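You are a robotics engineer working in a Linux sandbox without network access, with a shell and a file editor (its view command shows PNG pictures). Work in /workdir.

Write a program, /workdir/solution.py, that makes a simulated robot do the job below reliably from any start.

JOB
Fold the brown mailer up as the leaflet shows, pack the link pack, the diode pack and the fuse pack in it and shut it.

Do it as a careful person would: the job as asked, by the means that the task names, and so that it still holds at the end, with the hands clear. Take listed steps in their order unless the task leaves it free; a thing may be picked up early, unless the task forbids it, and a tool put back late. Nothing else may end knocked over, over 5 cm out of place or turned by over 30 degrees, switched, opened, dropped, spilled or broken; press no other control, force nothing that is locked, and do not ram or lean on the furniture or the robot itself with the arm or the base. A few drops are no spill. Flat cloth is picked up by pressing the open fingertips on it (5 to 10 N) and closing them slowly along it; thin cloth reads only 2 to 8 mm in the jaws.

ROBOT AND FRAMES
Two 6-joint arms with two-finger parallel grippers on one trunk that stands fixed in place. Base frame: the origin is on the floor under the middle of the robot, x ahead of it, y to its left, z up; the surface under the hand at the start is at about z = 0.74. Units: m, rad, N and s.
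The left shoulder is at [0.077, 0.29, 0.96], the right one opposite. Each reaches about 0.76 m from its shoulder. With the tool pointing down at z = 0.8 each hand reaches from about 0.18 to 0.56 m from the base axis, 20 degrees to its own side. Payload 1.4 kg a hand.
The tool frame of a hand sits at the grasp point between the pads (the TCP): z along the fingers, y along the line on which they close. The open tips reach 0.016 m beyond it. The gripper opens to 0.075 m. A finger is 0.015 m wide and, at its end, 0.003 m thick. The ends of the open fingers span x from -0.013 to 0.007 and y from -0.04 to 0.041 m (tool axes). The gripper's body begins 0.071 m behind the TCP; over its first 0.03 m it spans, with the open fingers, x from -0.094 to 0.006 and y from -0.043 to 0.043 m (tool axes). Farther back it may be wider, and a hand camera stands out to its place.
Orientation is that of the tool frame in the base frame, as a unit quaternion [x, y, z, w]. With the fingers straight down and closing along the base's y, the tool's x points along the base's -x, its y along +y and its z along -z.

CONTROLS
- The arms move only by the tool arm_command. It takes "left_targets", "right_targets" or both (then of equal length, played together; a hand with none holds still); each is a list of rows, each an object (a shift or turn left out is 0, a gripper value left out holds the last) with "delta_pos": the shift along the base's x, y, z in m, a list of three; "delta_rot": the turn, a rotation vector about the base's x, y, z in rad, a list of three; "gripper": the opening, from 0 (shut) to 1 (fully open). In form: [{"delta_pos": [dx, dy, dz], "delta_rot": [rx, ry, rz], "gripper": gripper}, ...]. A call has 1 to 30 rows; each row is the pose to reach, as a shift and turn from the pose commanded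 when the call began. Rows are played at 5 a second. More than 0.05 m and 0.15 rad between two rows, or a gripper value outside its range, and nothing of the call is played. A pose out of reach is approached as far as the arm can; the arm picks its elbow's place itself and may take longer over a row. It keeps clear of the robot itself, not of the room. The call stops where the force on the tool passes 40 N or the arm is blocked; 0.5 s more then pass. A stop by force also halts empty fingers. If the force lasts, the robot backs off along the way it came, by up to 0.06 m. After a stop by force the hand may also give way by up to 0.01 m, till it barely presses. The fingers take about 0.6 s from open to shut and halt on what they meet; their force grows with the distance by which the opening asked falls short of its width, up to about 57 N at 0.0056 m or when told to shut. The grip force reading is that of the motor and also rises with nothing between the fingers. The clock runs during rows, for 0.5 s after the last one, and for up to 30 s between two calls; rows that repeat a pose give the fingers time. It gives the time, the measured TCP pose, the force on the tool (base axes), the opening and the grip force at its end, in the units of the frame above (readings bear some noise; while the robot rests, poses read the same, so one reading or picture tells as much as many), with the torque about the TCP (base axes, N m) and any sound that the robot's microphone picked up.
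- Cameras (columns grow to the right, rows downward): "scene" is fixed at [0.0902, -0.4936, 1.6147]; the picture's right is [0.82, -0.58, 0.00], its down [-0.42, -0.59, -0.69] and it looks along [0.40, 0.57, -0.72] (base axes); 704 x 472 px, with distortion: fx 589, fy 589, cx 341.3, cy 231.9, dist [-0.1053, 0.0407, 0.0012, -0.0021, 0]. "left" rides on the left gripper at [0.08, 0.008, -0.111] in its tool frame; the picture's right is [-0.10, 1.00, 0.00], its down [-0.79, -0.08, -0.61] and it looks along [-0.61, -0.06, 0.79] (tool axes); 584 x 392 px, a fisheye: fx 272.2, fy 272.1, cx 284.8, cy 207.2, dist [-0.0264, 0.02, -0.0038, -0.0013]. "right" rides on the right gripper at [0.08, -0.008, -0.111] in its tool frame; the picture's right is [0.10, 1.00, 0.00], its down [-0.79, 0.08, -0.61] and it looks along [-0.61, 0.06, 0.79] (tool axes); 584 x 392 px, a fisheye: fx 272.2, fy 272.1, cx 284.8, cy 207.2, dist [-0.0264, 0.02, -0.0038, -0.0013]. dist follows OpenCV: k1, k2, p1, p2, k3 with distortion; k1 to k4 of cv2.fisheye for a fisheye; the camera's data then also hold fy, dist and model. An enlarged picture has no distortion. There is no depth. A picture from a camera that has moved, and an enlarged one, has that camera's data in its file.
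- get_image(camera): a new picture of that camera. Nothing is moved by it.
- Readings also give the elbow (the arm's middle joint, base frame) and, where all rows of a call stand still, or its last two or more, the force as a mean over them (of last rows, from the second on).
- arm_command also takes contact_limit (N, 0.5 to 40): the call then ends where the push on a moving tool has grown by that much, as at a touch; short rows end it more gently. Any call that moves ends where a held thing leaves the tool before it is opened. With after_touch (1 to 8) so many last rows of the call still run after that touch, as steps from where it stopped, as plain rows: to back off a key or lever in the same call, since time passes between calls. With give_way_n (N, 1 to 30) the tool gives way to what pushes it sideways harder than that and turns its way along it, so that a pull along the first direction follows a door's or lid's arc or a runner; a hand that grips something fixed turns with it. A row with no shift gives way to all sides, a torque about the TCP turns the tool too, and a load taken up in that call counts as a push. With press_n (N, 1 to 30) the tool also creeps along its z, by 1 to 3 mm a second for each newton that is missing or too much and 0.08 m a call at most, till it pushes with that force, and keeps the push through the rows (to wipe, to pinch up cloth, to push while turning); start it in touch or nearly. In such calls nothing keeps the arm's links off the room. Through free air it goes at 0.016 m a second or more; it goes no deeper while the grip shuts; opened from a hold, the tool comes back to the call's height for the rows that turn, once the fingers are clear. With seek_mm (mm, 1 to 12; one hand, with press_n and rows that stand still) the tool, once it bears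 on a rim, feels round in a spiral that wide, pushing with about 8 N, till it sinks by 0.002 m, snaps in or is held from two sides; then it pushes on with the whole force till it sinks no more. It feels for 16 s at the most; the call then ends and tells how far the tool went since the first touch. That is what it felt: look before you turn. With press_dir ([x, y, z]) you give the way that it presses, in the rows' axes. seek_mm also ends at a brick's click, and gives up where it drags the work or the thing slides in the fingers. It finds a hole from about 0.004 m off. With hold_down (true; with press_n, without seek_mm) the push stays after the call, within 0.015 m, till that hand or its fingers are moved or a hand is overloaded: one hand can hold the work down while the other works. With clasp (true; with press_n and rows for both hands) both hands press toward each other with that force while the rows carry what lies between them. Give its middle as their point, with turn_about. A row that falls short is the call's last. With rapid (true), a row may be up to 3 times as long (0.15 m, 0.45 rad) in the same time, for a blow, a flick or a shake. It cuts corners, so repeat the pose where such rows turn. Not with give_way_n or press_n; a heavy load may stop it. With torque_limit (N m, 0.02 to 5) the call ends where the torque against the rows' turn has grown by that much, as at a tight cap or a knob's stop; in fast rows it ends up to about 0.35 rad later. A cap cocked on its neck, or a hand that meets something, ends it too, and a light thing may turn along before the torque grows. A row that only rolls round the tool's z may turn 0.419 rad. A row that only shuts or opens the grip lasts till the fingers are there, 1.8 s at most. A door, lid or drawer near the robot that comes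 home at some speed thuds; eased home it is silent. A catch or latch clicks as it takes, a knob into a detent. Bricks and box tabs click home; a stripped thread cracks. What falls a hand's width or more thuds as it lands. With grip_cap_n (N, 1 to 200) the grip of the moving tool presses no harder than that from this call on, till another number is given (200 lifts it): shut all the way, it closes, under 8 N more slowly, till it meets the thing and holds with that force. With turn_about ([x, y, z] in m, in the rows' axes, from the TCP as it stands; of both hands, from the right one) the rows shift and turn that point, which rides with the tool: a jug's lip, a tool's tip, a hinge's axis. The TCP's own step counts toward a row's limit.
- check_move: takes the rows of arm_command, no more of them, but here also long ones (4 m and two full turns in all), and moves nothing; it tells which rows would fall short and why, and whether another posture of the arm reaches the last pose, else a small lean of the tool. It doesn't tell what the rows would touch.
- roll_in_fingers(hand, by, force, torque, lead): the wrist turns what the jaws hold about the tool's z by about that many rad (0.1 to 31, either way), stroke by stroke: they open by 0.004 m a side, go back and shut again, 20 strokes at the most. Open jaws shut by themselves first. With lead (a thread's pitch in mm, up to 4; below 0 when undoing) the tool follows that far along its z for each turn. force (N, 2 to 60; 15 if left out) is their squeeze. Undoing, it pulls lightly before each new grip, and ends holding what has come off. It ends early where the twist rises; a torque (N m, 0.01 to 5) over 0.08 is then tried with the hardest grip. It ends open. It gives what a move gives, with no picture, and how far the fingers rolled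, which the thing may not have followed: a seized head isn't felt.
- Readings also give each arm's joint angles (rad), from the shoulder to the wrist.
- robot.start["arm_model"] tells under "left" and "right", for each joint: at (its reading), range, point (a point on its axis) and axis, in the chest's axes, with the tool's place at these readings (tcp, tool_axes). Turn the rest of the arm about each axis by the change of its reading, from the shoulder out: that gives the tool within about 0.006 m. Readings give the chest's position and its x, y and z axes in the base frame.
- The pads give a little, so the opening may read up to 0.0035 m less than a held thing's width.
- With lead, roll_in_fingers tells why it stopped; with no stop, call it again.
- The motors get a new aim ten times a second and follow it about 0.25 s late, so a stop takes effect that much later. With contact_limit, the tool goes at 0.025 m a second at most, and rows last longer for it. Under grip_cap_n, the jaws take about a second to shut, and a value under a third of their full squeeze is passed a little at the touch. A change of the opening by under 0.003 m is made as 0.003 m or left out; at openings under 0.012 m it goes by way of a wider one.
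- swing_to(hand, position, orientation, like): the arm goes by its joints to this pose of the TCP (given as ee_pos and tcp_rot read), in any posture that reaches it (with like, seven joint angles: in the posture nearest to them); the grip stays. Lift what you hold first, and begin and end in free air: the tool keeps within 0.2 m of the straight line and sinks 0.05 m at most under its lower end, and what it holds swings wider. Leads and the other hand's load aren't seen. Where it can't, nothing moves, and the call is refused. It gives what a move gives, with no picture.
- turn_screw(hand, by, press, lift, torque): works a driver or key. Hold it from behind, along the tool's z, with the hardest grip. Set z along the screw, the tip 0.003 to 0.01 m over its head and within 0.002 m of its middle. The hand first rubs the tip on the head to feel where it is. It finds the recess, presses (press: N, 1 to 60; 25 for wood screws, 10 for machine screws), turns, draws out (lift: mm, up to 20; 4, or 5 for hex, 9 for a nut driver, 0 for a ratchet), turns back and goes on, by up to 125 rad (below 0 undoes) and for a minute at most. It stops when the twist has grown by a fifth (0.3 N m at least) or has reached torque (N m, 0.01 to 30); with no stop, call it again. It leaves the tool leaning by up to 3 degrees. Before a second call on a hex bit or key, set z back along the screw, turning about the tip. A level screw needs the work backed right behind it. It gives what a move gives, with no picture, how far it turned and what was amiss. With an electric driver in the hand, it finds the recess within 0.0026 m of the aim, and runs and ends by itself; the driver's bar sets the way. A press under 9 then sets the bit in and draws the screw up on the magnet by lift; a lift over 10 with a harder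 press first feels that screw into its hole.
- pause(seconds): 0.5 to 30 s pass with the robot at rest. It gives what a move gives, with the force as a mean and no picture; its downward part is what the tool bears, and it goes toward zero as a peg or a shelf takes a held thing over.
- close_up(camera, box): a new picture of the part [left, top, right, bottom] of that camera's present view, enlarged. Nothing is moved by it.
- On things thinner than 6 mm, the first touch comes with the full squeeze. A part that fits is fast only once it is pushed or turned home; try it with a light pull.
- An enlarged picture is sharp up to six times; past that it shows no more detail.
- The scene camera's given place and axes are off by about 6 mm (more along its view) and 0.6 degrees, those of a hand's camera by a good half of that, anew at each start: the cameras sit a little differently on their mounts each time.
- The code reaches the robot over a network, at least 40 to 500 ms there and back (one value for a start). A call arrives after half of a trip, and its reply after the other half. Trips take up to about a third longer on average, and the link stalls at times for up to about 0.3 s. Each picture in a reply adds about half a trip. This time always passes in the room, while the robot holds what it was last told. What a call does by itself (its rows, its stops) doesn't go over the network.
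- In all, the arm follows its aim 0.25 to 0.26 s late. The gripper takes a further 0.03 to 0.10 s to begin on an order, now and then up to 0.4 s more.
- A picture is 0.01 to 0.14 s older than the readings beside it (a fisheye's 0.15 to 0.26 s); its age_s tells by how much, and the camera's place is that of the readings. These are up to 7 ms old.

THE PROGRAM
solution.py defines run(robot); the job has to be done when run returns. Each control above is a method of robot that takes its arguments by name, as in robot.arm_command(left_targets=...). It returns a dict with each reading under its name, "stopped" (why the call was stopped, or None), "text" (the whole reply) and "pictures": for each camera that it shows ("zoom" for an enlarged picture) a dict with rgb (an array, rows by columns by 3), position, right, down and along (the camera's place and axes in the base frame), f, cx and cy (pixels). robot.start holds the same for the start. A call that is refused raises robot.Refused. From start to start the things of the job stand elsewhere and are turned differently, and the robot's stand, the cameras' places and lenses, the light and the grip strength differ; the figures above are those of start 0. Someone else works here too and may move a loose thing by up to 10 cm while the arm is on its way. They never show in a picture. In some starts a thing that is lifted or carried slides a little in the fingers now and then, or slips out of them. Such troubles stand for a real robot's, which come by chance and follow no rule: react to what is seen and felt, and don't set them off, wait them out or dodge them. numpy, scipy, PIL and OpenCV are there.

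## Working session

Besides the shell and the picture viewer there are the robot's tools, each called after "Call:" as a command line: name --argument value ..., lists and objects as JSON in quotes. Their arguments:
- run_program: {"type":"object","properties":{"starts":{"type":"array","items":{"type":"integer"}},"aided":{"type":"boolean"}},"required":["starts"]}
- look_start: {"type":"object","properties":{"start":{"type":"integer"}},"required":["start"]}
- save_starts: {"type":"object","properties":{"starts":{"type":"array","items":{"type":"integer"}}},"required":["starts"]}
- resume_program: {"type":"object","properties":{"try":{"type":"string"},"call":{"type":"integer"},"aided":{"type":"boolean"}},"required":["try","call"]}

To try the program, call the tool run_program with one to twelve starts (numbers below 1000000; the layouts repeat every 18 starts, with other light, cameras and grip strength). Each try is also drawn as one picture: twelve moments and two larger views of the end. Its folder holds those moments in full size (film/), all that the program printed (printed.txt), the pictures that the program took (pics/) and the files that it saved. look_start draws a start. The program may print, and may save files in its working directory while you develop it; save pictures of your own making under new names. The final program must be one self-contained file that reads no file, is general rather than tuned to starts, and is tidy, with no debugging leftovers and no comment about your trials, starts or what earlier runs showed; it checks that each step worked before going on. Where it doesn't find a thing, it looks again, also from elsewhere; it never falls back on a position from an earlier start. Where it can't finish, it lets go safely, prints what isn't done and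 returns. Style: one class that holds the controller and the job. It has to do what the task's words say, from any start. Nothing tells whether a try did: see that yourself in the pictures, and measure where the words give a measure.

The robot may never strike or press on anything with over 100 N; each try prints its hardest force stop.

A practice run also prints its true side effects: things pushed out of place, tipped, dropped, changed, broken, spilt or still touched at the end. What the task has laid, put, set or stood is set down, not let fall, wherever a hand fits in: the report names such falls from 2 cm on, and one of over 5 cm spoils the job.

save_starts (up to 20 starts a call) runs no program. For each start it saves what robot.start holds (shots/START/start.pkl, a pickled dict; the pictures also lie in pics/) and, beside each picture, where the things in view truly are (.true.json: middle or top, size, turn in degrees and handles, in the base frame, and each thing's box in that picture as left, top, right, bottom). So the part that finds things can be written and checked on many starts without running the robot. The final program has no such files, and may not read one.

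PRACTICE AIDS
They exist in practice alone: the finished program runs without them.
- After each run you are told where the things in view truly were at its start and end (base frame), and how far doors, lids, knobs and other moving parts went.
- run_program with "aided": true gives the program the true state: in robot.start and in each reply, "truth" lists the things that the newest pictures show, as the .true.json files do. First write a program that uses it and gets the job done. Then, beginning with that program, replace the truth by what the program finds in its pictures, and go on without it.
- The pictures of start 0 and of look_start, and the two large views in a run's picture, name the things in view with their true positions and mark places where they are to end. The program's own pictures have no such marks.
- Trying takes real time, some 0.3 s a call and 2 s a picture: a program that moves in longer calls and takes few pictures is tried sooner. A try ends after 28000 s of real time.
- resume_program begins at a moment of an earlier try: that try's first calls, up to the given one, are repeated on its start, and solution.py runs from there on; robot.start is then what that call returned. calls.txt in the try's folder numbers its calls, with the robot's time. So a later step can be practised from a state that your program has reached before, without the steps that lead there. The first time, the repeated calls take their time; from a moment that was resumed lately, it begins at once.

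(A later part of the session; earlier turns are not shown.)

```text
truly, parts that move: brown mailer right inner wall turns from 90 (shut) to 0 (open) degrees: 0 at the start, 0 to 136.7 on the way, 92.8 at the end; brown mailer right wall top turns from 90 (shut) to 0 (open) degrees: 0 at the start, -0.5 to 87.2 on the way, 86.5 at the end; brown mailer right outer wall turns from 90 (shut) to 0 (open) degrees: -0 at the start, -0.1 to 90.4 on the way, 89.6 at the end; brown mailer right front ear turns from 90 (shut) to 0 (open) degrees: -0 at the start, -27.9 to 150.4 on the way, 89.5 at the end; brown mailer left front ear turns from 90 (shut) to 0 (open) degrees: -0 at the start, -27.9 to 150.3 on the way, 89.5 at the end; brown mailer front wall turns from 90 (shut) to 0 (open) degrees: 0 at the start, 0 to 147.1 on the way, 89.3 at the end; brown mailer right back ear turns from 90 (shut) to 0 (open) degrees: 0 at the start, 0 to 154.7 on the way, 89.5 at the end; brown mailer left outer wall turns from 90 (shut) to 0 (open) degrees: -0 at the start, -0.1 to 90.4 on the way, 89.6 at the end
END shut the lid 415 887  box(-1,-0)0 lbe=90 lo=90 lt=87 li=92 lw=93 rfe=90 rbe=90 ro=90 rt=86 ri=93 rw=89

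start 130: the program ran to its end; ended at 792 s after 393 calls; force stops 0; side effects: none; picture: runs/083_start130/film.png
truly, at the start (base frame, m): brown mailer middle [0.346, 0.033, 0.741], turned -117.0 degrees; link pack middle [0.377, -0.234, 0.748], turned -134.0 degrees; brown mailer inside top [0.349, 0.031, 0.743], turned -117.0 degrees; diode pack middle [0.509, -0.245, 0.748], turned 23.0 degrees; fuse pack middle [0.454, 0.343, 0.748], turned 64.0 degrees; brown mailer front wall middle [0.266, 0.073, 0.741], turned to 0.0 degrees (shut 90.0, open 0.0); brown mailer left front ear middle [0.324, 0.184, 0.741], turned to -0.0 degrees (shut 90.0, open 0.0); brown mailer left outer wall middle [0.407, 0.154, 0.741], turned to -0.0 degrees (shut 90.0, open 0.0); brown mailer left wall top middle [0.424, 0.186, 0.741], turned to 0.0 degrees (shut 90.0, open 0.0); brown mailer right outer wall middle [0.284, -0.088, 0.741], turned to -0.0 degrees (shut 90.0, open 0.0); brown mailer right wall top middle [0.267, -0.12, 0.741], turned to 0.0 degrees (shut 90.0, open 0.0); brown mailer left inner wall middle [0.44, 0.217, 0.741], turned to 0.0 degrees (shut 90.0, open 0.0); brown mailer back wall middle [0.425, -0.008, 0.741], turned to -0.0 degrees (shut 90.0, open 0.0); brown mailer right front ear middle [0.211, -0.039, 0.741], turned to -0.0 degrees (shut 90.0, open 0.0); brown mailer left back ear middle [0.48, 0.104, 0.741], turned to 0.0 degrees (shut 90.0, open 0.0); brown mailer right inner wall middle [0.251, -0.152, 0.741], turned to 0.0 degrees (shut 90.0, open 0.0)
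truly, at the end (base frame, m): brown mailer right wall top middle [0.372, -0.07, 0.807], turned to 89.6 degrees (shut 90.0, open 0.0); brown mailer right outer wall middle [0.372, -0.073, 0.774], turned to 89.6 degrees (shut 90.0, open 0.0); brown mailer right lid wing middle [0.373, -0.062, 0.78], turned to 89.1 degrees (shut 90.0, open 0.0); brown mailer right inner wall middle [0.372, -0.066, 0.775], turned to 89.8 degrees (shut 90.0, open 0.0); brown mailer left wall top middle [0.371, 0.13, 0.807], turned to 85.7 degrees (shut 90.0, open 0.0); brown mailer left outer wall middle [0.371, 0.134, 0.774], turned to 89.6 degrees (shut 90.0, open 0.0); brown mailer left lid wing middle [0.372, 0.123, 0.78], turned to 89.1 degrees (shut 90.0, open 0.0); brown mailer left inner wall middle [0.371, 0.127, 0.775], turned to 93.7 degrees (shut 90.0, open 0.0); brown mailer lid middle [0.372, 0.03, 0.804], turned to 91.1 degrees (shut 90.0, open 0.0); brown mailer front wall middle [0.314, 0.03, 0.774], turned to 89.2 degrees (shut 90.0, open 0.0); four-stud strip middle [0.28, -0.35, 0.745], turned -3.0 degrees; five-stud strip middle [0.45, -0.365, 0.745], turned 2.0 degrees; three-stud strip middle [0.3, -0.4, 0.745], turned 1.0 degrees; orange riser middle [0.35, -0.45, 0.745], turned -86.0 degrees; orange riser middle [0.44, -0.44, 0.745], turned -95.0 degrees; two-stud strip middle [0.26, -0.455, 0.745], turned -5.0 degrees
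truly, parts that move: brown mailer front wall turns from 90 (shut) to 0 (open) degrees: 0 at the start, 0 to 146.1 on the way, 89.2 at the end; brown mailer left front ear turns from 90 (shut) to 0 (open) degrees: -0 at the start, -26.6 to 150.8 on the way, 89.5 at the end; brown mailer left outer wall turns from 90 (shut) to 0 (open) degrees: -0 at the start, -0.1 to 90.4 on the way, 89.6 at the end; brown mailer left wall top turns from 90 (shut) to 0 (open) degrees: 0 at the start, -0.1 to 86.7 on the way, 85.7 at the end; brown mailer right outer wall turns from 90 (shut) to 0 (open) degrees: -0 at the start, -0.1 to 90.5 on the way, 89.6 at the end; brown mailer right wall top turns from 90 (shut) to 0 (open) degrees: 0 at the start, -1 to 90.7 on the way, 89.6 at the end; brown mailer left inner wall turns from 90 (shut) to 0 (open) degrees: 0 at the start, 0 to 135.9 on the way, 93.7 at the end; brown mailer back wall turns from 90 (shut) to 0 (open) degrees: -0 at the start, -0.1 to 91.2 on the way, 91.2 at the end
END shut the lid 393 792  box(-2,-2)-0 lfe=90 lbe=90 lo=90 lt=86 li=94 lw=89 rfe=90 rbe=90 ro=90 rt=90 ri=90 rw=89

start 131: the program ran to its end; ended at 876 s after 431 calls; force stops 0; side effects: none; picture: runs/083_start131/film.png
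truly, at the start (base frame, m): brown mailer middle [0.335, 0.168, 0.741], turned -119.0 degrees; link pack middle [0.397, -0.195, 0.748], turned 27.0 degrees; brown mailer inside top [0.338, 0.166, 0.743], turned -119.0 degrees; diode pack middle [0.577, -0.182, 0.748], turned 30.0 degrees; fuse pack middle [0.563, 0.372, 0.748], turned 45.0 degrees; brown mailer front wall middle [0.257, 0.211, 0.741], turned to 0.0 degrees (shut 90.0, open 0.0); brown mailer left front ear middle [0.319, 0.32, 0.741], turned to -0.0 degrees (shut 90.0, open 0.0); brown mailer left outer wall middle [0.401, 0.287, 0.741], turned to -0.0 degrees (shut 90.0, open 0.0); brown mailer right inner wall middle [0.234, -0.013, 0.741], turned to 0.0 degrees (shut 90.0, open 0.0); brown mailer right wall top middle [0.251, 0.018, 0.741], turned to 0.0 degrees (shut 90.0, open 0.0); brown mailer left wall top middle [0.419, 0.318, 0.741], turned to 0.0 degrees (shut 90.0, open 0.0); brown mailer right outer wall middle [0.269, 0.049, 0.741], turned to -0.0 degrees (shut 90.0, open 0.0); brown mailer right back ear middle [0.351, 0.016, 0.741], turned to 0.0 degrees (shut 90.0, open 0.0); brown mailer left inner wall middle [0.436, 0.349, 0.741], turned to 0.0 degrees (shut 90.0, open 0.0); brown mailer back wall middle [0.413, 0.125, 0.741], turned to -0.0 degrees (shut 90.0, open 0.0); brown mailer left back ear middle [0.472, 0.234, 0.741], turned to 0.0 degrees (shut 90.0, open 0.0)
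truly, at the end (base frame, m): brown mailer right wall top middle [0.386, -0.017, 0.807], turned to 82.6 degrees (shut 90.0, open 0.0); brown mailer left wall top middle [0.378, 0.183, 0.807], turned to 87.3 degrees (shut 90.0, open 0.0); brown mailer right outer wall middle [0.386, -0.021, 0.774], turned to 89.6 degrees (shut 90.0, open 0.0); brown mailer right lid wing middle [0.387, -0.009, 0.78], turned to 89.1 degrees (shut 90.0, open 0.0); brown mailer right inner wall middle [0.386, -0.013, 0.775], turned to 96.7 degrees (shut 90.0, open 0.0); brown mailer left outer wall middle [0.378, 0.186, 0.774], turned to 89.6 degrees (shut 90.0, open 0.0); brown mailer left lid wing middle [0.38, 0.175, 0.78], turned to 89.4 degrees (shut 90.0, open 0.0); brown mailer left inner wall middle [0.379, 0.179, 0.775], turned to 92.1 degrees (shut 90.0, open 0.0); four-stud strip middle [0.28, -0.25, 0.745], turned -3.0 degrees; brown mailer lid middle [0.383, 0.083, 0.804], turned to 91.3 degrees (shut 90.0, open 0.0); five-stud strip middle [0.459, -0.247, 0.745], turned 14.0 degrees; brown mailer front wall middle [0.325, 0.081, 0.774], turned to 89.2 degrees (shut 90.0, open 0.0); brown mailer tuck flap middle [0.328, 0.081, 0.773], turned to 88.4 degrees (shut 90.0, open 0.0); three-stud strip middle [0.3, -0.3, 0.745], turned 1.0 degrees; orange riser middle [0.35, -0.35, 0.745], turned -86.0 degrees; orange riser middle [0.44, -0.34, 0.745], turned -95.0 degrees
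truly, parts that move: brown mailer front wall turns from 90 (shut) to 0 (open) degrees: 0 at the start, 0 to 147.6 on the way, 89.2 at the end; brown mailer left front ear turns from 90 (shut) to 0 (open) degrees: -0 at the start, -30 to 150.1 on the way, 89.5 at the end; brown mailer left outer wall turns from 90 (shut) to 0 (open) degrees: -0 at the start, -0.1 to 90.4 on the way, 89.6 at the end; brown mailer right inner wall turns from 90 (shut) to 0 (open) degrees: 0 at the start, 0 to 138 on the way, 96.7 at the end; brown mailer right wall top turns from 90 (shut) to 0 (open) degrees: 0 at the start, -0.9 to 83.4 on the way, 82.6 at the end; brown mailer left wall top turns from 90 (shut) to 0 (open) degrees: 0 at the start, -0.8 to 88.9 on the way, 87.3 at the end; brown mailer right outer wall turns from 90 (shut) to 0 (open) degrees: -0 at the start, -0.1 to 90.5 on the way, 89.6 at the end; brown mailer right back ear turns from 90 (shut) to 0 (open) degrees: 0 at the start, -0.1 to 156.3 on the way, 89.5 at the end
Setback: the front did not stay folded
END shut the lid 431 875  box(-2,-2)-0 lfe=90 lo=90 lt=87 li=92 lw=89 rfe=90 rbe=90 ro=90 rt=83 ri=97 rw=89

start 132: the program ran to its end; ended at 855 s after 397 calls; force stops 1, the hardest at 40 N; side effects: none; picture: runs/083_start132/film.png
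truly, at the start (base frame, m): brown mailer middle [0.436, 0.152, 0.741], turned -88.0 degrees; link pack middle [0.569, -0.149, 0.748], turned 9.0 degrees; brown mailer inside top [0.44, 0.152, 0.743], turned -88.0 degrees; diode pack middle [0.621, -0.052, 0.748], turned -139.0 degrees; fuse pack middle [0.551, 0.445, 0.748], turned -116.0 degrees; two-stud strip middle [0.36, -0.305, 0.745], turned -5.0 degrees; beige fuse middle [0.415, -0.615, 0.745], turned -2.0 degrees; brown mailer left front ear middle [0.344, 0.274, 0.741], turned to -0.0 degrees (shut 90.0, open 0.0); orange riser middle [0.45, -0.3, 0.745], turned -86.0 degrees; three-stud strip middle [0.4, -0.25, 0.745], turned 1.0 degrees; brown mailer front wall middle [0.347, 0.149, 0.741], turned to 0.0 degrees (shut 90.0, open 0.0); brown mailer left outer wall middle [0.431, 0.287, 0.741], turned to -0.0 degrees (shut 90.0, open 0.0); blue switch module middle [0.41, -0.67, 0.745], turned 3.0 degrees; brown mailer left wall top middle [0.43, 0.323, 0.741], turned to 0.0 degrees (shut 90.0, open 0.0); brown mailer left inner wall middle [0.429, 0.359, 0.741], turned to 0.0 degrees (shut 90.0, open 0.0); orange riser middle [0.54, -0.29, 0.745], turned -95.0 degrees
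truly, at the end (base frame, m): brown mailer right wall top middle [0.381, -0.028, 0.807], turned to 90.2 degrees (shut 90.0, open 0.0); brown mailer right outer wall middle [0.381, -0.031, 0.774], turned to 89.6 degrees (shut 90.0, open 0.0); brown mailer right lid wing middle [0.382, -0.02, 0.78], turned to 89.1 degrees (shut 90.0, open 0.0); brown mailer right inner wall middle [0.381, -0.024, 0.775], turned to 89.2 degrees (shut 90.0, open 0.0); brown mailer left wall top middle [0.379, 0.172, 0.807], turned to 88.3 degrees (shut 90.0, open 0.0); four-stud strip middle [0.377, -0.201, 0.745], turned -4.0 degrees; brown mailer left outer wall middle [0.379, 0.176, 0.774], turned to 89.6 degrees (shut 90.0, open 0.0); brown mailer left inner wall middle [0.379, 0.168, 0.775], turned to 91.0 degrees (shut 90.0, open 0.0); brown mailer left lid wing middle [0.38, 0.163, 0.78], turned to 92.5 degrees (shut 90.0, open 0.0); three-stud strip middle [0.4, -0.25, 0.745], turned 1.0 degrees; brown mailer lid middle [0.38, 0.072, 0.804], turned to 91.3 degrees (shut 90.0, open 0.0); brown mailer front wall middle [0.323, 0.072, 0.774], turned to 89.2 degrees (shut 90.0, open 0.0); brown mailer tuck flap middle [0.326, 0.072, 0.773], turned to 88.3 degrees (shut 90.0, open 0.0); two-stud strip middle [0.36, -0.305, 0.745], turned -5.0 degrees; orange riser middle [0.45, -0.3, 0.745], turned -86.0 degrees; five-stud strip middle [0.558, -0.203, 0.745], turned 1.0 degrees
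truly, parts that move: brown mailer left front ear turns from 90 (shut) to 0 (open) degrees: -0 at the start, -19.9 to 149.5 on the way, 89.5 at the end; brown mailer front wall turns from 90 (shut) to 0 (open) degrees: 0 at the start, 0 to 143.7 on the way, 89.2 at the end; brown mailer left outer wall turns from 90 (shut) to 0 (open) degrees: -0 at the start, -0.1 to 90.4 on the way, 89.6 at the end; brown mailer left wall top turns from 90 (shut) to 0 (open) degrees: 0 at the start, -0.1 to 89.5 on the way, 88.3 at the end; brown mailer left inner wall turns from 90 (shut) to 0 (open) degrees: 0 at the start, 0 to 136.9 on the way, 91 at the end; brown mailer right front ear turns from 90 (shut) to 0 (open) degrees: -0 at the start, -19.9 to 150.8 on the way, 89.5 at the end; brown mailer right inner wall turns from 90 (shut) to 0 (open) degrees: 0 at the start, 0 to 135.9 on the way, 89.2 at the end; brown mailer right wall top turns from 90 (shut) to 0 (open) degrees: 0 at the start, -0.5 to 91.2 on the way, 90.2 at the end
Setback: stopped in row 6 (right hand): the force on the tool passed its limit at 40 N (the readings are from after the stop); the commanded pose is now the measured one
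END shut the lid 397 855  box(-1,-1)0 lfe=90 lo=90 lt=88 li=91 rfe=90 rbe=90 ro=90 rt=90 ri=89 rw=89

start 133: the program ran to its end; ended at 938 s after 384 calls; force stops 0; side effects: none; picture: runs/083_start133/film.png
truly, at the start (base frame, m): brown mailer middle [0.43, 0.164, 0.741], turned -76.0 degrees; link pack middle [0.488, -0.142, 0.748], turned 161.0 degrees; brown mailer inside top [0.434, 0.165, 0.743], turned -76.0 degrees; diode pack middle [0.692, -0.064, 0.748], turned 170.0 degrees; fuse pack middle [0.656, 0.393, 0.748], turned -175.0 degrees; brown mailer left front ear middle [0.315, 0.264, 0.741], turned to -0.0 degrees (shut 90.0, open 0.0); brown mailer front wall middle [0.344, 0.142, 0.741], turned to 0.0 degrees (shut 90.0, open 0.0); brown mailer left outer wall middle [0.397, 0.296, 0.741], turned to -0.0 degrees (shut 90.0, open 0.0); two-stud strip middle [0.41, -0.305, 0.745], turned -5.0 degrees; brown mailer left wall top middle [0.388, 0.331, 0.741], turned to 0.0 degrees (shut 90.0, open 0.0); beige fuse middle [0.465, -0.615, 0.745], turned -2.0 degrees; brown mailer left inner wall middle [0.38, 0.365, 0.741], turned to 0.0 degrees (shut 90.0, open 0.0); brown mailer left back ear middle [0.485, 0.307, 0.741], turned to 0.0 degrees (shut 90.0, open 0.0); orange riser middle [0.5, -0.3, 0.745], turned -86.0 degrees; brown mailer back wall middle [0.517, 0.186, 0.741], turned to -0.0 degrees (shut 90.0, open 0.0); three-stud strip middle [0.45, -0.25, 0.745], turned 1.0 degrees
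truly, at the end (base frame, m): brown mailer right wall top middle [0.405, -0.015, 0.807], turned to 82.2 degrees (shut 90.0, open 0.0); brown mailer left wall top middle [0.392, 0.185, 0.807], turned to 89.4 degrees (shut 90.0, open 0.0); brown mailer right outer wall middle [0.405, -0.018, 0.774], turned to 89.6 degrees (shut 90.0, open 0.0); brown mailer left outer wall middle [0.392, 0.189, 0.774], turned to 89.6 degrees (shut 90.0, open 0.0); brown mailer right inner wall middle [0.405, -0.011, 0.775], turned to 97.1 degrees (shut 90.0, open 0.0); brown mailer left inner wall middle [0.393, 0.182, 0.775], turned to 89.9 degrees (shut 90.0, open 0.0); brown mailer left lid wing middle [0.394, 0.175, 0.78], turned to 94.9 degrees (shut 90.0, open 0.0); four-stud strip middle [0.43, -0.2, 0.745], turned -3.0 degrees; three-stud strip middle [0.45, -0.25, 0.745], turned 1.0 degrees; brown mailer lid middle [0.399, 0.085, 0.804], turned to 91.3 degrees (shut 90.0, open 0.0); brown mailer front wall middle [0.342, 0.082, 0.774], turned to 89.3 degrees (shut 90.0, open 0.0); brown mailer tuck flap middle [0.345, 0.082, 0.773], turned to 88.3 degrees (shut 90.0, open 0.0); two-stud strip middle [0.41, -0.305, 0.745], turned -5.0 degrees; orange riser middle [0.5, -0.3, 0.745], turned -86.0 degrees; five-stud strip middle [0.603, -0.216, 0.745], turned -11.0 degrees; orange riser middle [0.59, -0.29, 0.745], turned -95.0 degrees
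truly, parts that move: brown mailer left front ear turns from 90 (shut) to 0 (open) degrees: -0 at the start, -23.3 to 150.2 on the way, 89.5 at the end; brown mailer front wall turns from 90 (shut) to 0 (open) degrees: 0 at the start, 0 to 144.9 on the way, 89.3 at the end; brown mailer left outer wall turns from 90 (shut) to 0 (open) degrees: -0 at the start, -0.1 to 90.4 on the way, 89.6 at the end; brown mailer left wall top turns from 90 (shut) to 0 (open) degrees: 0 at the start, -0.1 to 91.1 on the way, 89.4 at the end; brown mailer left inner wall turns from 90 (shut) to 0 (open) degrees: 0 at the start, 0 to 138.2 on the way, 89.9 at the end; brown mailer left back ear turns from 90 (shut) to 0 (open) degrees: 0 at the start, 0 to 154.5 on the way, 89.5 at the end; brown mailer back wall turns from 90 (shut) to 0 (open) degrees: -0 at the start, -0.1 to 91.2 on the way, 91.2 at the end; brown mailer right front ear turns from 90 (shut) to 0 (open) degrees: -0 at the start, -23.3 to 149.7 on the way, 89.5 at the end
END shut the lid 384 937  box(-0,-0)1 lfe=90 lbe=90 lo=90 lt=89 li=90 lw=95 rfe=90 ro=90 rt=82 ri=97

start 135: the program ran to its end; ended at 725 s after 338 calls; force stops 1, the hardest at 40 N; side effects: none; picture: runs/083_start135/film.png
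truly, at the start (base frame, m): brown mailer middle [0.305, -0.007, 0.741], turned -77.0 degrees; link pack middle [0.496, -0.179, 0.748], turned -75.0 degrees; brown mailer inside top [0.309, -0.006, 0.743], turned -77.0 degrees; diode pack middle [0.628, -0.31, 0.748], turned 2.0 degrees; fuse pack middle [0.57, 0.209, 0.748], turned 96.0 degrees; brown mailer right inner wall middle [0.352, -0.209, 0.741], turned to 0.0 degrees (shut 90.0, open 0.0); brown mailer right wall top middle [0.344, -0.174, 0.741], turned to 0.0 degrees (shut 90.0, open 0.0); brown mailer right outer wall middle [0.336, -0.14, 0.741], turned to -0.0 degrees (shut 90.0, open 0.0); brown mailer right front ear middle [0.248, -0.149, 0.741], turned to -0.0 degrees (shut 90.0, open 0.0); brown mailer right back ear middle [0.419, -0.109, 0.741], turned to 0.0 degrees (shut 90.0, open 0.0); brown mailer left outer wall middle [0.275, 0.125, 0.741], turned to -0.0 degrees (shut 90.0, open 0.0); brown mailer left front ear middle [0.192, 0.095, 0.741], turned to -0.0 degrees (shut 90.0, open 0.0); brown mailer left wall top middle [0.266, 0.16, 0.741], turned to 0.0 degrees (shut 90.0, open 0.0); four-stud strip middle [0.33, -0.35, 0.745], turned -3.0 degrees; brown mailer front wall middle [0.219, -0.027, 0.741], turned to -0.0 degrees (shut 90.0, open 0.0); brown mailer left inner wall middle [0.259, 0.195, 0.741], turned to 0.0 degrees (shut 90.0, open 0.0)
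truly, at the end (base frame, m): brown mailer middle [0.332, 0.074, 0.742], turned -106.0 degrees; link pack middle [0.478, -0.177, 0.748], turned -74.0 degrees; brown mailer inside top [0.336, 0.072, 0.743], turned -106.0 degrees; diode pack middle [0.628, -0.31, 0.748], turned 2.0 degrees; fuse pack middle [0.538, 0.249, 0.748], turned 96.0 degrees; brown mailer right lid wing middle [0.432, -0.075, 0.832], turned to 8.1 degrees (shut 90.0, open 0.0); brown mailer left front ear middle [0.327, 0.182, 0.775], turned to 82.8 degrees (shut 90.0, open 0.0); brown mailer left inner wall middle [0.388, 0.272, 0.749], turned to 13.7 degrees (shut 90.0, open 0.0); brown mailer left wall top middle [0.379, 0.239, 0.742], turned to -1.2 degrees (shut 90.0, open 0.0); brown mailer right inner wall middle [0.277, -0.124, 0.752], turned to 20.5 degrees (shut 90.0, open 0.0); brown mailer right back ear middle [0.363, -0.039, 0.781], turned to 90.3 degrees (shut 90.0, open 0.0); brown mailer left outer wall middle [0.369, 0.204, 0.742], turned to 0.3 degrees (shut 90.0, open 0.0); brown mailer left back ear middle [0.417, 0.153, 0.781], turned to 90.1 degrees (shut 90.0, open 0.0); brown mailer right wall top middle [0.286, -0.092, 0.742], turned to -0.6 degrees (shut 90.0, open 0.0); brown mailer right outer wall middle [0.296, -0.057, 0.742], turned to 0.0 degrees (shut 90.0, open 0.0); brown mailer right front ear middle [0.271, -0.015, 0.775], turned to 86.4 degrees (shut 90.0, open 0.0)
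truly, parts that move: brown mailer right inner wall turns from 90 (shut) to 0 (open) degrees: 0 at the start, 0 to 49.9 on the way, 20.5 at the end; brown mailer right wall top turns from 90 (shut) to 0 (open) degrees: 0 at the start, -0.9 to 0.7 on the way, -0.6 at the end; brown mailer right outer wall turns from 90 (shut) to 0 (open) degrees: -0 at the start, -0.1 to 0.9 on the way, 0 at the end; brown mailer right front ear turns from 90 (shut) to 0 (open) degrees: -0 at the start, -28.2 to 150.2 on the way, 86.4 at the end; brown mailer right back ear turns from 90 (shut) to 0 (open) degrees: 0 at the start, -0.1 to 160.3 on the way, 90.3 at the end; brown mailer left outer wall turns from 90 (shut) to 0 (open) degrees: -0 at the start, -1.2 to 0.5 on the way, 0.3 at the end; brown mailer left front ear turns from 90 (shut) to 0 (open) degrees: -0 at the start, -28.2 to 143.4 on the way, 82.8 at the end; brown mailer left wall top turns from 90 (shut) to 0 (open) degrees: 0 at the start, -5 to 0.8 on the way, -1.2 at the end
Setback: stopped in row 4 (left hand): the force on the tool passed its limit at 40 N (the readings are from after the stop); the commanded pose is now the measured one
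Setback: the inner wall did not come down inside the ears
Setback: the inner wall did not come down inside the ears
Setback: the inner wall did not come down inside the ears
Setback: the inner wall did not come down inside the ears
Stopped: the inner wall did not come down inside the ears. Not done: roll in the left side, roll in the right side, pack the link pack, pack the diode pack, pack the fuse pack, fold the tuck flap, fold the right wing, fold the left wing, shut the lid
END roll in the left side 338 725  box(-54,18)-12 lfe=83 lbe=90 lt=-1 li=14 rfe=86 rbe=90 rt=-1 ri=20 rw=8

start 136: the program ran to its end; ended at 866 s after 389 calls; force stops 0; side effects: none; picture: runs/083_start136/film.png
truly, at the start (base frame, m): brown mailer middle [0.427, 0.051, 0.741], turned -66.0 degrees; link pack middle [0.385, -0.208, 0.748], turned -173.0 degrees; brown mailer inside top [0.431, 0.053, 0.743], turned -66.0 degrees; diode pack middle [0.512, -0.267, 0.748], turned 168.0 degrees; fuse pack middle [0.494, 0.328, 0.748], turned -160.0 degrees; brown mailer right front ear middle [0.398, -0.099, 0.741], turned to -0.0 degrees (shut 90.0, open 0.0); brown mailer left front ear middle [0.296, 0.129, 0.741], turned to -0.0 degrees (shut 90.0, open 0.0); brown mailer front wall middle [0.346, 0.015, 0.741], turned to 0.0 degrees (shut 90.0, open 0.0); brown mailer left outer wall middle [0.371, 0.175, 0.741], turned to -0.0 degrees (shut 90.0, open 0.0); brown mailer left wall top middle [0.357, 0.208, 0.741], turned to 0.0 degrees (shut 90.0, open 0.0); brown mailer left inner wall middle [0.342, 0.24, 0.741], turned to 0.0 degrees (shut 90.0, open 0.0); brown mailer right outer wall middle [0.483, -0.073, 0.741], turned to -0.0 degrees (shut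 90.0, open 0.0); brown mailer right wall top middle [0.497, -0.106, 0.741], turned to 0.0 degrees (shut 90.0, open 0.0); brown mailer right inner wall middle [0.512, -0.138, 0.741], turned to 0.0 degrees (shut 90.0, open 0.0); brown mailer left back ear middle [0.456, 0.201, 0.741], turned to 0.0 degrees (shut 90.0, open 0.0); four-stud strip middle [0.38, -0.35, 0.745], turned -3.0 degrees
truly, at the end (base frame, m): brown mailer right wall top middle [0.355, -0.084, 0.807], turned to 85.0 degrees (shut 90.0, open 0.0); brown mailer right outer wall middle [0.355, -0.088, 0.774], turned to 89.6 degrees (shut 90.0, open 0.0); brown mailer right lid wing middle [0.356, -0.077, 0.78], turned to 89.1 degrees (shut 90.0, open 0.0); brown mailer right inner wall middle [0.355, -0.081, 0.775], turned to 94.4 degrees (shut 90.0, open 0.0); brown mailer left wall top middle [0.357, 0.116, 0.807], turned to 89.2 degrees (shut 90.0, open 0.0); brown mailer left outer wall middle [0.357, 0.119, 0.774], turned to 89.6 degrees (shut 90.0, open 0.0); brown mailer lid middle [0.356, 0.016, 0.804], turned to 91.3 degrees (shut 90.0, open 0.0); brown mailer left lid wing middle [0.358, 0.108, 0.78], turned to 89.1 degrees (shut 90.0, open 0.0); brown mailer left inner wall middle [0.357, 0.112, 0.775], turned to 90.1 degrees (shut 90.0, open 0.0); brown mailer tuck flap middle [0.302, 0.016, 0.773], turned to 88.3 degrees (shut 90.0, open 0.0); brown mailer front wall middle [0.299, 0.016, 0.774], turned to 89.3 degrees (shut 90.0, open 0.0); brown mailer back wall middle [0.412, 0.015, 0.774], turned to 91.1 degrees (shut 90.0, open 0.0); four-stud strip middle [0.38, -0.35, 0.745], turned -3.0 degrees; three-stud strip middle [0.4, -0.4, 0.745], turned 1.0 degrees; five-stud strip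 middle [0.55, -0.365, 0.745], turned 2.0 degrees; two-stud strip middle [0.36, -0.455, 0.745], turned -5.0 degrees
truly, parts that move: brown mailer right front ear turns from 90 (shut) to 0 (open) degrees: -0 at the start, -24.3 to 149.8 on the way, 89.5 at the end; brown mailer left front ear turns from 90 (shut) to 0 (open) degrees: -0 at the start, -24.3 to 150.5 on the way, 89.5 at the end; brown mailer front wall turns from 90 (shut) to 0 (open) degrees: 0 at the start, 0 to 145.3 on the way, 89.3 at the end; brown mailer left outer wall turns from 90 (shut) to 0 (open) degrees: -0 at the start, -0.1 to 90.4 on the way, 89.6 at the end; brown mailer left wall top turns from 90 (shut) to 0 (open) degrees: 0 at the start, -0.7 to 90.6 on the way, 89.2 at the end; brown mailer left inner wall turns from 90 (shut) to 0 (open) degrees: 0 at the start, 0 to 134.9 on the way, 90.1 at the end; brown mailer right outer wall turns from 90 (shut) to 0 (open) degrees: -0 at the start, -0.1 to 90.4 on the way, 89.6 at the end; brown mailer right wall top turns from 90 (shut) to 0 (open) degrees: 0 at the start, -0.5 to 85.9 on the way, 85 at the end
END shut the lid 389 865  box(-1,1)-0 lid=91 lfe=90 lo=90 lt=89 li=90 lw=89 rbe=90 ro=90 rt=85 ri=94 rw=89

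start 138: the program ran to its end; ended at 931 s after 434 calls; force stops 0; side effects: none; picture: runs/083_start138/film.png
truly, at the start (base frame, m): brown mailer middle [0.374, 0.098, 0.741], turned -86.0 degrees; link pack middle [0.336, -0.191, 0.748], turned 2.0 degrees; brown mailer inside top [0.378, 0.099, 0.743], turned -86.0 degrees; diode pack middle [0.528, -0.129, 0.748], turned -128.0 degrees; fuse pack middle [0.551, 0.324, 0.748], turned -122.0 degrees; brown mailer left outer wall middle [0.365, 0.234, 0.741], turned to -0.0 degrees (shut 90.0, open 0.0); brown mailer left front ear middle [0.278, 0.218, 0.741], turned to -0.0 degrees (shut 90.0, open 0.0); brown mailer left wall top middle [0.363, 0.27, 0.741], turned to 0.0 degrees (shut 90.0, open 0.0); brown mailer left inner wall middle [0.36, 0.305, 0.741], turned to 0.0 degrees (shut 90.0, open 0.0); brown mailer left back ear middle [0.453, 0.229, 0.741], turned to 0.0 degrees (shut 90.0, open 0.0); brown mailer right front ear middle [0.294, -0.032, 0.741], turned to -0.0 degrees (shut 90.0, open 0.0); brown mailer front wall middle [0.285, 0.093, 0.741], turned to 0.0 degrees (shut 90.0, open 0.0); brown mailer back wall middle [0.463, 0.104, 0.741], turned to -0.0 degrees (shut 90.0, open 0.0); brown mailer right outer wall middle [0.382, -0.037, 0.741], turned to -0.0 degrees (shut 90.0, open 0.0); brown mailer right wall top middle [0.385, -0.073, 0.741], turned to 0.0 degrees (shut 90.0, open 0.0); brown mailer right inner wall middle [0.387, -0.108, 0.741], turned to 0.0 degrees (shut 90.0, open 0.0)
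truly, at the end (base frame, m): brown mailer right wall top middle [0.386, -0.047, 0.807], turned to 89.7 degrees (shut 90.0, open 0.0); brown mailer left wall top middle [0.382, 0.153, 0.807], turned to 90.0 degrees (shut 90.0, open 0.0); four-stud strip middle [0.343, -0.213, 0.745], turned 4.0 degrees; brown mailer right outer wall middle [0.386, -0.051, 0.774], turned to 89.6 degrees (shut 90.0, open 0.0); brown mailer right lid wing middle [0.387, -0.038, 0.78], turned to 91.5 degrees (shut 90.0, open 0.0); brown mailer right inner wall middle [0.386, -0.043, 0.775], turned to 89.7 degrees (shut 90.0, open 0.0); brown mailer left outer wall middle [0.382, 0.157, 0.774], turned to 89.6 degrees (shut 90.0, open 0.0); brown mailer left inner wall middle [0.382, 0.149, 0.775], turned to 89.4 degrees (shut 90.0, open 0.0); brown mailer left lid wing middle [0.384, 0.144, 0.78], turned to 91.8 degrees (shut 90.0, open 0.0); three-stud strip middle [0.35, -0.3, 0.745], turned 1.0 degrees; brown mailer lid middle [0.385, 0.053, 0.804], turned to 91.2 degrees (shut 90.0, open 0.0); brown mailer front wall middle [0.327, 0.052, 0.774], turned to 89.2 degrees (shut 90.0, open 0.0); five-stud strip middle [0.5, -0.265, 0.745], turned 2.0 degrees; two-stud strip middle [0.31, -0.355, 0.745], turned -5.0 degrees; orange riser middle [0.4, -0.35, 0.745], turned -86.0 degrees; brown mailer back wall middle [0.44, 0.054, 0.774], turned to 91.1 degrees (shut 90.0, open 0.0)
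truly, parts that move: brown mailer left outer wall turns from 90 (shut) to 0 (open) degrees: -0 at the start, -0.1 to 90.4 on the way, 89.6 at the end; brown mailer left front ear turns from 90 (shut) to 0 (open) degrees: -0 at the start, -25 to 150.3 on the way, 89.5 at the end; brown mailer left wall top turns from 90 (shut) to 0 (open) degrees: 0 at the start, -0.9 to 91.4 on the way, 90 at the end; brown mailer left inner wall turns from 90 (shut) to 0 (open) degrees: 0 at the start, 0 to 137.4 on the way, 89.4 at the end; brown mailer left back ear turns from 90 (shut) to 0 (open) degrees: 0 at the start, 0 to 146.8 on the way, 89.5 at the end; brown mailer right front ear turns from 90 (shut) to 0 (open) degrees: -0 at the start, -25 to 149.9 on the way, 89.5 at the end; brown mailer front wall turns from 90 (shut) to 0 (open) degrees: 0 at the start, 0 to 145.5 on the way, 89.2 at the end; brown mailer back wall turns from 90 (shut) to 0 (open) degrees: -0 at the start, -0.1 to 91.2 on the way, 91.1 at the end
Setback: the left inner did not stay folded
Setback: the flap would not give way
END shut the lid 434 931  box(-2,-0)-1 lo=90 lt=90 li=89 lw=92 rfe=90 rbe=90 ro=90 rt=90 ri=90 rw=92

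start 139: the program ran to its end; ended at 828 s after 412 calls; force stops 0; side effects: none; picture: runs/083_start139/film.png
truly, at the start (base frame, m): brown mailer middle [0.413, 0.042, 0.741], turned -102.0 degrees; link pack middle [0.526, -0.263, 0.748], turned 15.0 degrees; brown mailer inside top [0.417, 0.041, 0.743], turned -102.0 degrees; diode pack middle [0.66, -0.188, 0.748], turned 40.0 degrees; fuse pack middle [0.656, 0.285, 0.748], turned -26.0 degrees; brown mailer front wall middle [0.326, 0.061, 0.741], turned to 0.0 degrees (shut 90.0, open 0.0); brown mailer left front ear middle [0.354, 0.183, 0.741], turned to -0.0 degrees (shut 90.0, open 0.0); brown mailer left outer wall middle [0.442, 0.175, 0.741], turned to -0.0 degrees (shut 90.0, open 0.0); two-stud strip middle [0.36, -0.455, 0.745], turned -5.0 degrees; brown mailer left wall top middle [0.45, 0.21, 0.741], turned to 0.0 degrees (shut 90.0, open 0.0); brown mailer right front ear middle [0.3, -0.061, 0.741], turned to -0.0 degrees (shut 90.0, open 0.0); three-stud strip middle [0.4, -0.4, 0.745], turned 1.0 degrees; brown mailer left inner wall middle [0.457, 0.244, 0.741], turned to 0.0 degrees (shut 90.0, open 0.0); four-stud strip middle [0.38, -0.35, 0.745], turned -3.0 degrees; brown mailer back wall middle [0.5, 0.023, 0.741], turned to -0.0 degrees (shut 90.0, open 0.0); brown mailer left back ear middle [0.525, 0.145, 0.741], turned to 0.0 degrees (shut 90.0, open 0.0)
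truly, at the end (base frame, m): brown mailer right wall top middle [0.396, -0.053, 0.807], turned to 86.5 degrees (shut 90.0, open 0.0); brown mailer left wall top middle [0.389, 0.147, 0.807], turned to 83.2 degrees (shut 90.0, open 0.0); brown mailer right outer wall middle [0.396, -0.057, 0.774], turned to 89.6 degrees (shut 90.0, open 0.0); brown mailer right lid wing middle [0.397, -0.045, 0.78], turned to 90.0 degrees (shut 90.0, open 0.0); brown mailer right inner wall middle [0.396, -0.05, 0.775], turned to 92.9 degrees (shut 90.0, open 0.0); brown mailer left outer wall middle [0.389, 0.15, 0.774], turned to 89.6 degrees (shut 90.0, open 0.0); brown mailer left inner wall middle [0.39, 0.143, 0.775], turned to 96.2 degrees (shut 90.0, open 0.0); brown mailer lid middle [0.393, 0.047, 0.804], turned to 91.3 degrees (shut 90.0, open 0.0); brown mailer front wall middle [0.336, 0.045, 0.774], turned to 89.2 degrees (shut 90.0, open 0.0); brown mailer tuck flap middle [0.339, 0.045, 0.773], turned to 88.3 degrees (shut 90.0, open 0.0); four-stud strip middle [0.38, -0.35, 0.745], turned -3.0 degrees; three-stud strip middle [0.4, -0.4, 0.745], turned 1.0 degrees; five-stud strip middle [0.55, -0.365, 0.745], turned 2.0 degrees; two-stud strip middle [0.36, -0.455, 0.745], turned -5.0 degrees; orange riser middle [0.45, -0.45, 0.745], turned -86.0 degrees; orange riser middle [0.54, -0.44, 0.745], turned -95.0 degrees
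truly, parts that move: brown mailer front wall turns from 90 (shut) to 0 (open) degrees: 0 at the start, 0 to 145.8 on the way, 89.2 at the end; brown mailer left front ear turns from 90 (shut) to 0 (open) degrees: -0 at the start, -25.7 to 150.6 on the way, 89.5 at the end; brown mailer left outer wall turns from 90 (shut) to 0 (open) degrees: -0 at the start, -0.1 to 90.4 on the way, 89.6 at the end; brown mailer left wall top turns from 90 (shut) to 0 (open) degrees: 0 at the start, -0.8 to 84.2 on the way, 83.2 at the end; brown mailer right front ear turns from 90 (shut) to 0 (open) degrees: -0 at the start, -25.7 to 150.3 on the way, 89.5 at the end; brown mailer left inner wall turns from 90 (shut) to 0 (open) degrees: 0 at the start, -0.1 to 134.9 on the way, 96.2 at the end; brown mailer back wall turns from 90 (shut) to 0 (open) degrees: -0 at the start, -0.1 to 91.2 on the way, 91.2 at the end; brown mailer left back ear turns from 90 (shut) to 0 (open) degrees: 0 at the start, 0 to 153.7 on the way, 89.5 at the end
END shut the lid 412 827  box(-1,-0)-0 front=89 lid=91 lfe=90 lbe=90 lo=90 lt=83 li=96 rfe=90 ro=90 rt=86 ri=93 rw=90

start 143: the program ran to its end; ended at 1055 s after 495 calls; force stops 0; side effects: none; picture: runs/083_start143/film.png
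truly, at the start (base frame, m): brown mailer middle [0.392, 0.054, 0.741], turned -126.0 degrees; link pack middle [0.3, -0.24, 0.748], turned -41.0 degrees; brown mailer inside top [0.395, 0.051, 0.743], turned -126.0 degrees; diode pack middle [0.494, -0.282, 0.748], turned 77.0 degrees; fuse pack middle [0.655, 0.283, 0.748], turned -61.0 degrees; brown mailer front wall middle [0.32, 0.106, 0.741], turned to 0.0 degrees (shut 90.0, open 0.0); brown mailer right inner wall middle [0.271, -0.114, 0.741], turned to 0.0 degrees (shut 90.0, open 0.0); brown mailer right wall top middle [0.292, -0.086, 0.741], turned to 0.0 degrees (shut 90.0, open 0.0); brown mailer right outer wall middle [0.313, -0.057, 0.741], turned to -0.0 degrees (shut 90.0, open 0.0); brown mailer left front ear middle [0.394, 0.206, 0.741], turned to -0.0 degrees (shut 90.0, open 0.0); brown mailer right back ear middle [0.39, -0.099, 0.741], turned to 0.0 degrees (shut 90.0, open 0.0); brown mailer right front ear middle [0.248, 0.003, 0.741], turned to -0.0 degrees (shut 90.0, open 0.0); brown mailer left outer wall middle [0.471, 0.164, 0.741], turned to -0.0 degrees (shut 90.0, open 0.0); brown mailer right lid wing middle [0.468, -0.144, 0.741], turned to 0.0 degrees (shut 90.0, open 0.0); brown mailer back wall middle [0.464, 0.002, 0.741], turned to -0.0 degrees (shut 90.0, open 0.0); brown mailer left wall top middle [0.492, 0.193, 0.741], turned to 0.0 degrees (shut 90.0, open 0.0)
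truly, at the end (base frame, m): brown mailer right wall top middle [0.394, -0.048, 0.807], turned to 87.7 degrees (shut 90.0, open 0.0); brown mailer left wall top middle [0.387, 0.153, 0.806], turned to 93.0 degrees (shut 90.0, open 0.0); brown mailer right outer wall middle [0.394, -0.051, 0.774], turned to 89.6 degrees (shut 90.0, open 0.0); brown mailer left outer wall middle [0.387, 0.156, 0.774], turned to 89.6 degrees (shut 90.0, open 0.0); brown mailer right inner wall middle [0.394, -0.044, 0.775], turned to 91.6 degrees (shut 90.0, open 0.0); brown mailer left inner wall middle [0.387, 0.149, 0.774], turned to 86.4 degrees (shut 90.0, open 0.0); brown mailer right lid wing middle [0.395, -0.035, 0.781], turned to 101.6 degrees (shut 90.0, open 0.0); brown mailer left lid wing middle [0.388, 0.141, 0.78], turned to 98.6 degrees (shut 90.0, open 0.0); brown mailer lid middle [0.391, 0.052, 0.804], turned to 91.2 degrees (shut 90.0, open 0.0); brown mailer front wall middle [0.334, 0.05, 0.774], turned to 89.2 degrees (shut 90.0, open 0.0); four-stud strip middle [0.33, -0.35, 0.745], turned -3.0 degrees; three-stud strip middle [0.35, -0.4, 0.745], turned 1.0 degrees; five-stud strip middle [0.5, -0.365, 0.745], turned 2.0 degrees; two-stud strip middle [0.31, -0.455, 0.745], turned -5.0 degrees; orange riser middle [0.4, -0.45, 0.745], turned -86.0 degrees; orange riser middle [0.49, -0.44, 0.745], turned -95.0 degrees
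truly, parts that move: brown mailer front wall turns from 90 (shut) to 0 (open) degrees: 0 at the start, 0 to 149.3 on the way, 89.2 at the end; brown mailer right inner wall turns from 90 (shut) to 0 (open) degrees: 0 at the start, 0 to 137.1 on the way, 91.6 at the end; brown mailer right wall top turns from 90 (shut) to 0 (open) degrees: 0 at the start, -0.8 to 89.1 on the way, 87.7 at the end; brown mailer right outer wall turns from 90 (shut) to 0 (open) degrees: -0 at the start, -0.1 to 90.5 on the way, 89.6 at the end; brown mailer left front ear turns from 90 (shut) to 0 (open) degrees: -0 at the start, -37.3 to 150.5 on the way, 89.5 at the end; brown mailer right back ear turns from 90 (shut) to 0 (open) degrees: 0 at the start, 0 to 159.1 on the way, 89.5 at the end; brown mailer right front ear turns from 90 (shut) to 0 (open) degrees: -0 at the start, -37.3 to 150.9 on the way, 89.5 at the end; brown mailer left outer wall turns from 90 (shut) to 0 (open) degrees: -0 at the start, -0.1 to 90.4 on the way, 89.6 at the end
Setback: the tuck did not stay folded
Setback: the lid caught on the tray
END shut the lid 495 1054  box(2,-3)0 lfe=90 lbe=90 lo=90 lt=93 li=86 lw=99 rfe=90 ro=90 rt=88 ri=92 rw=102
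```

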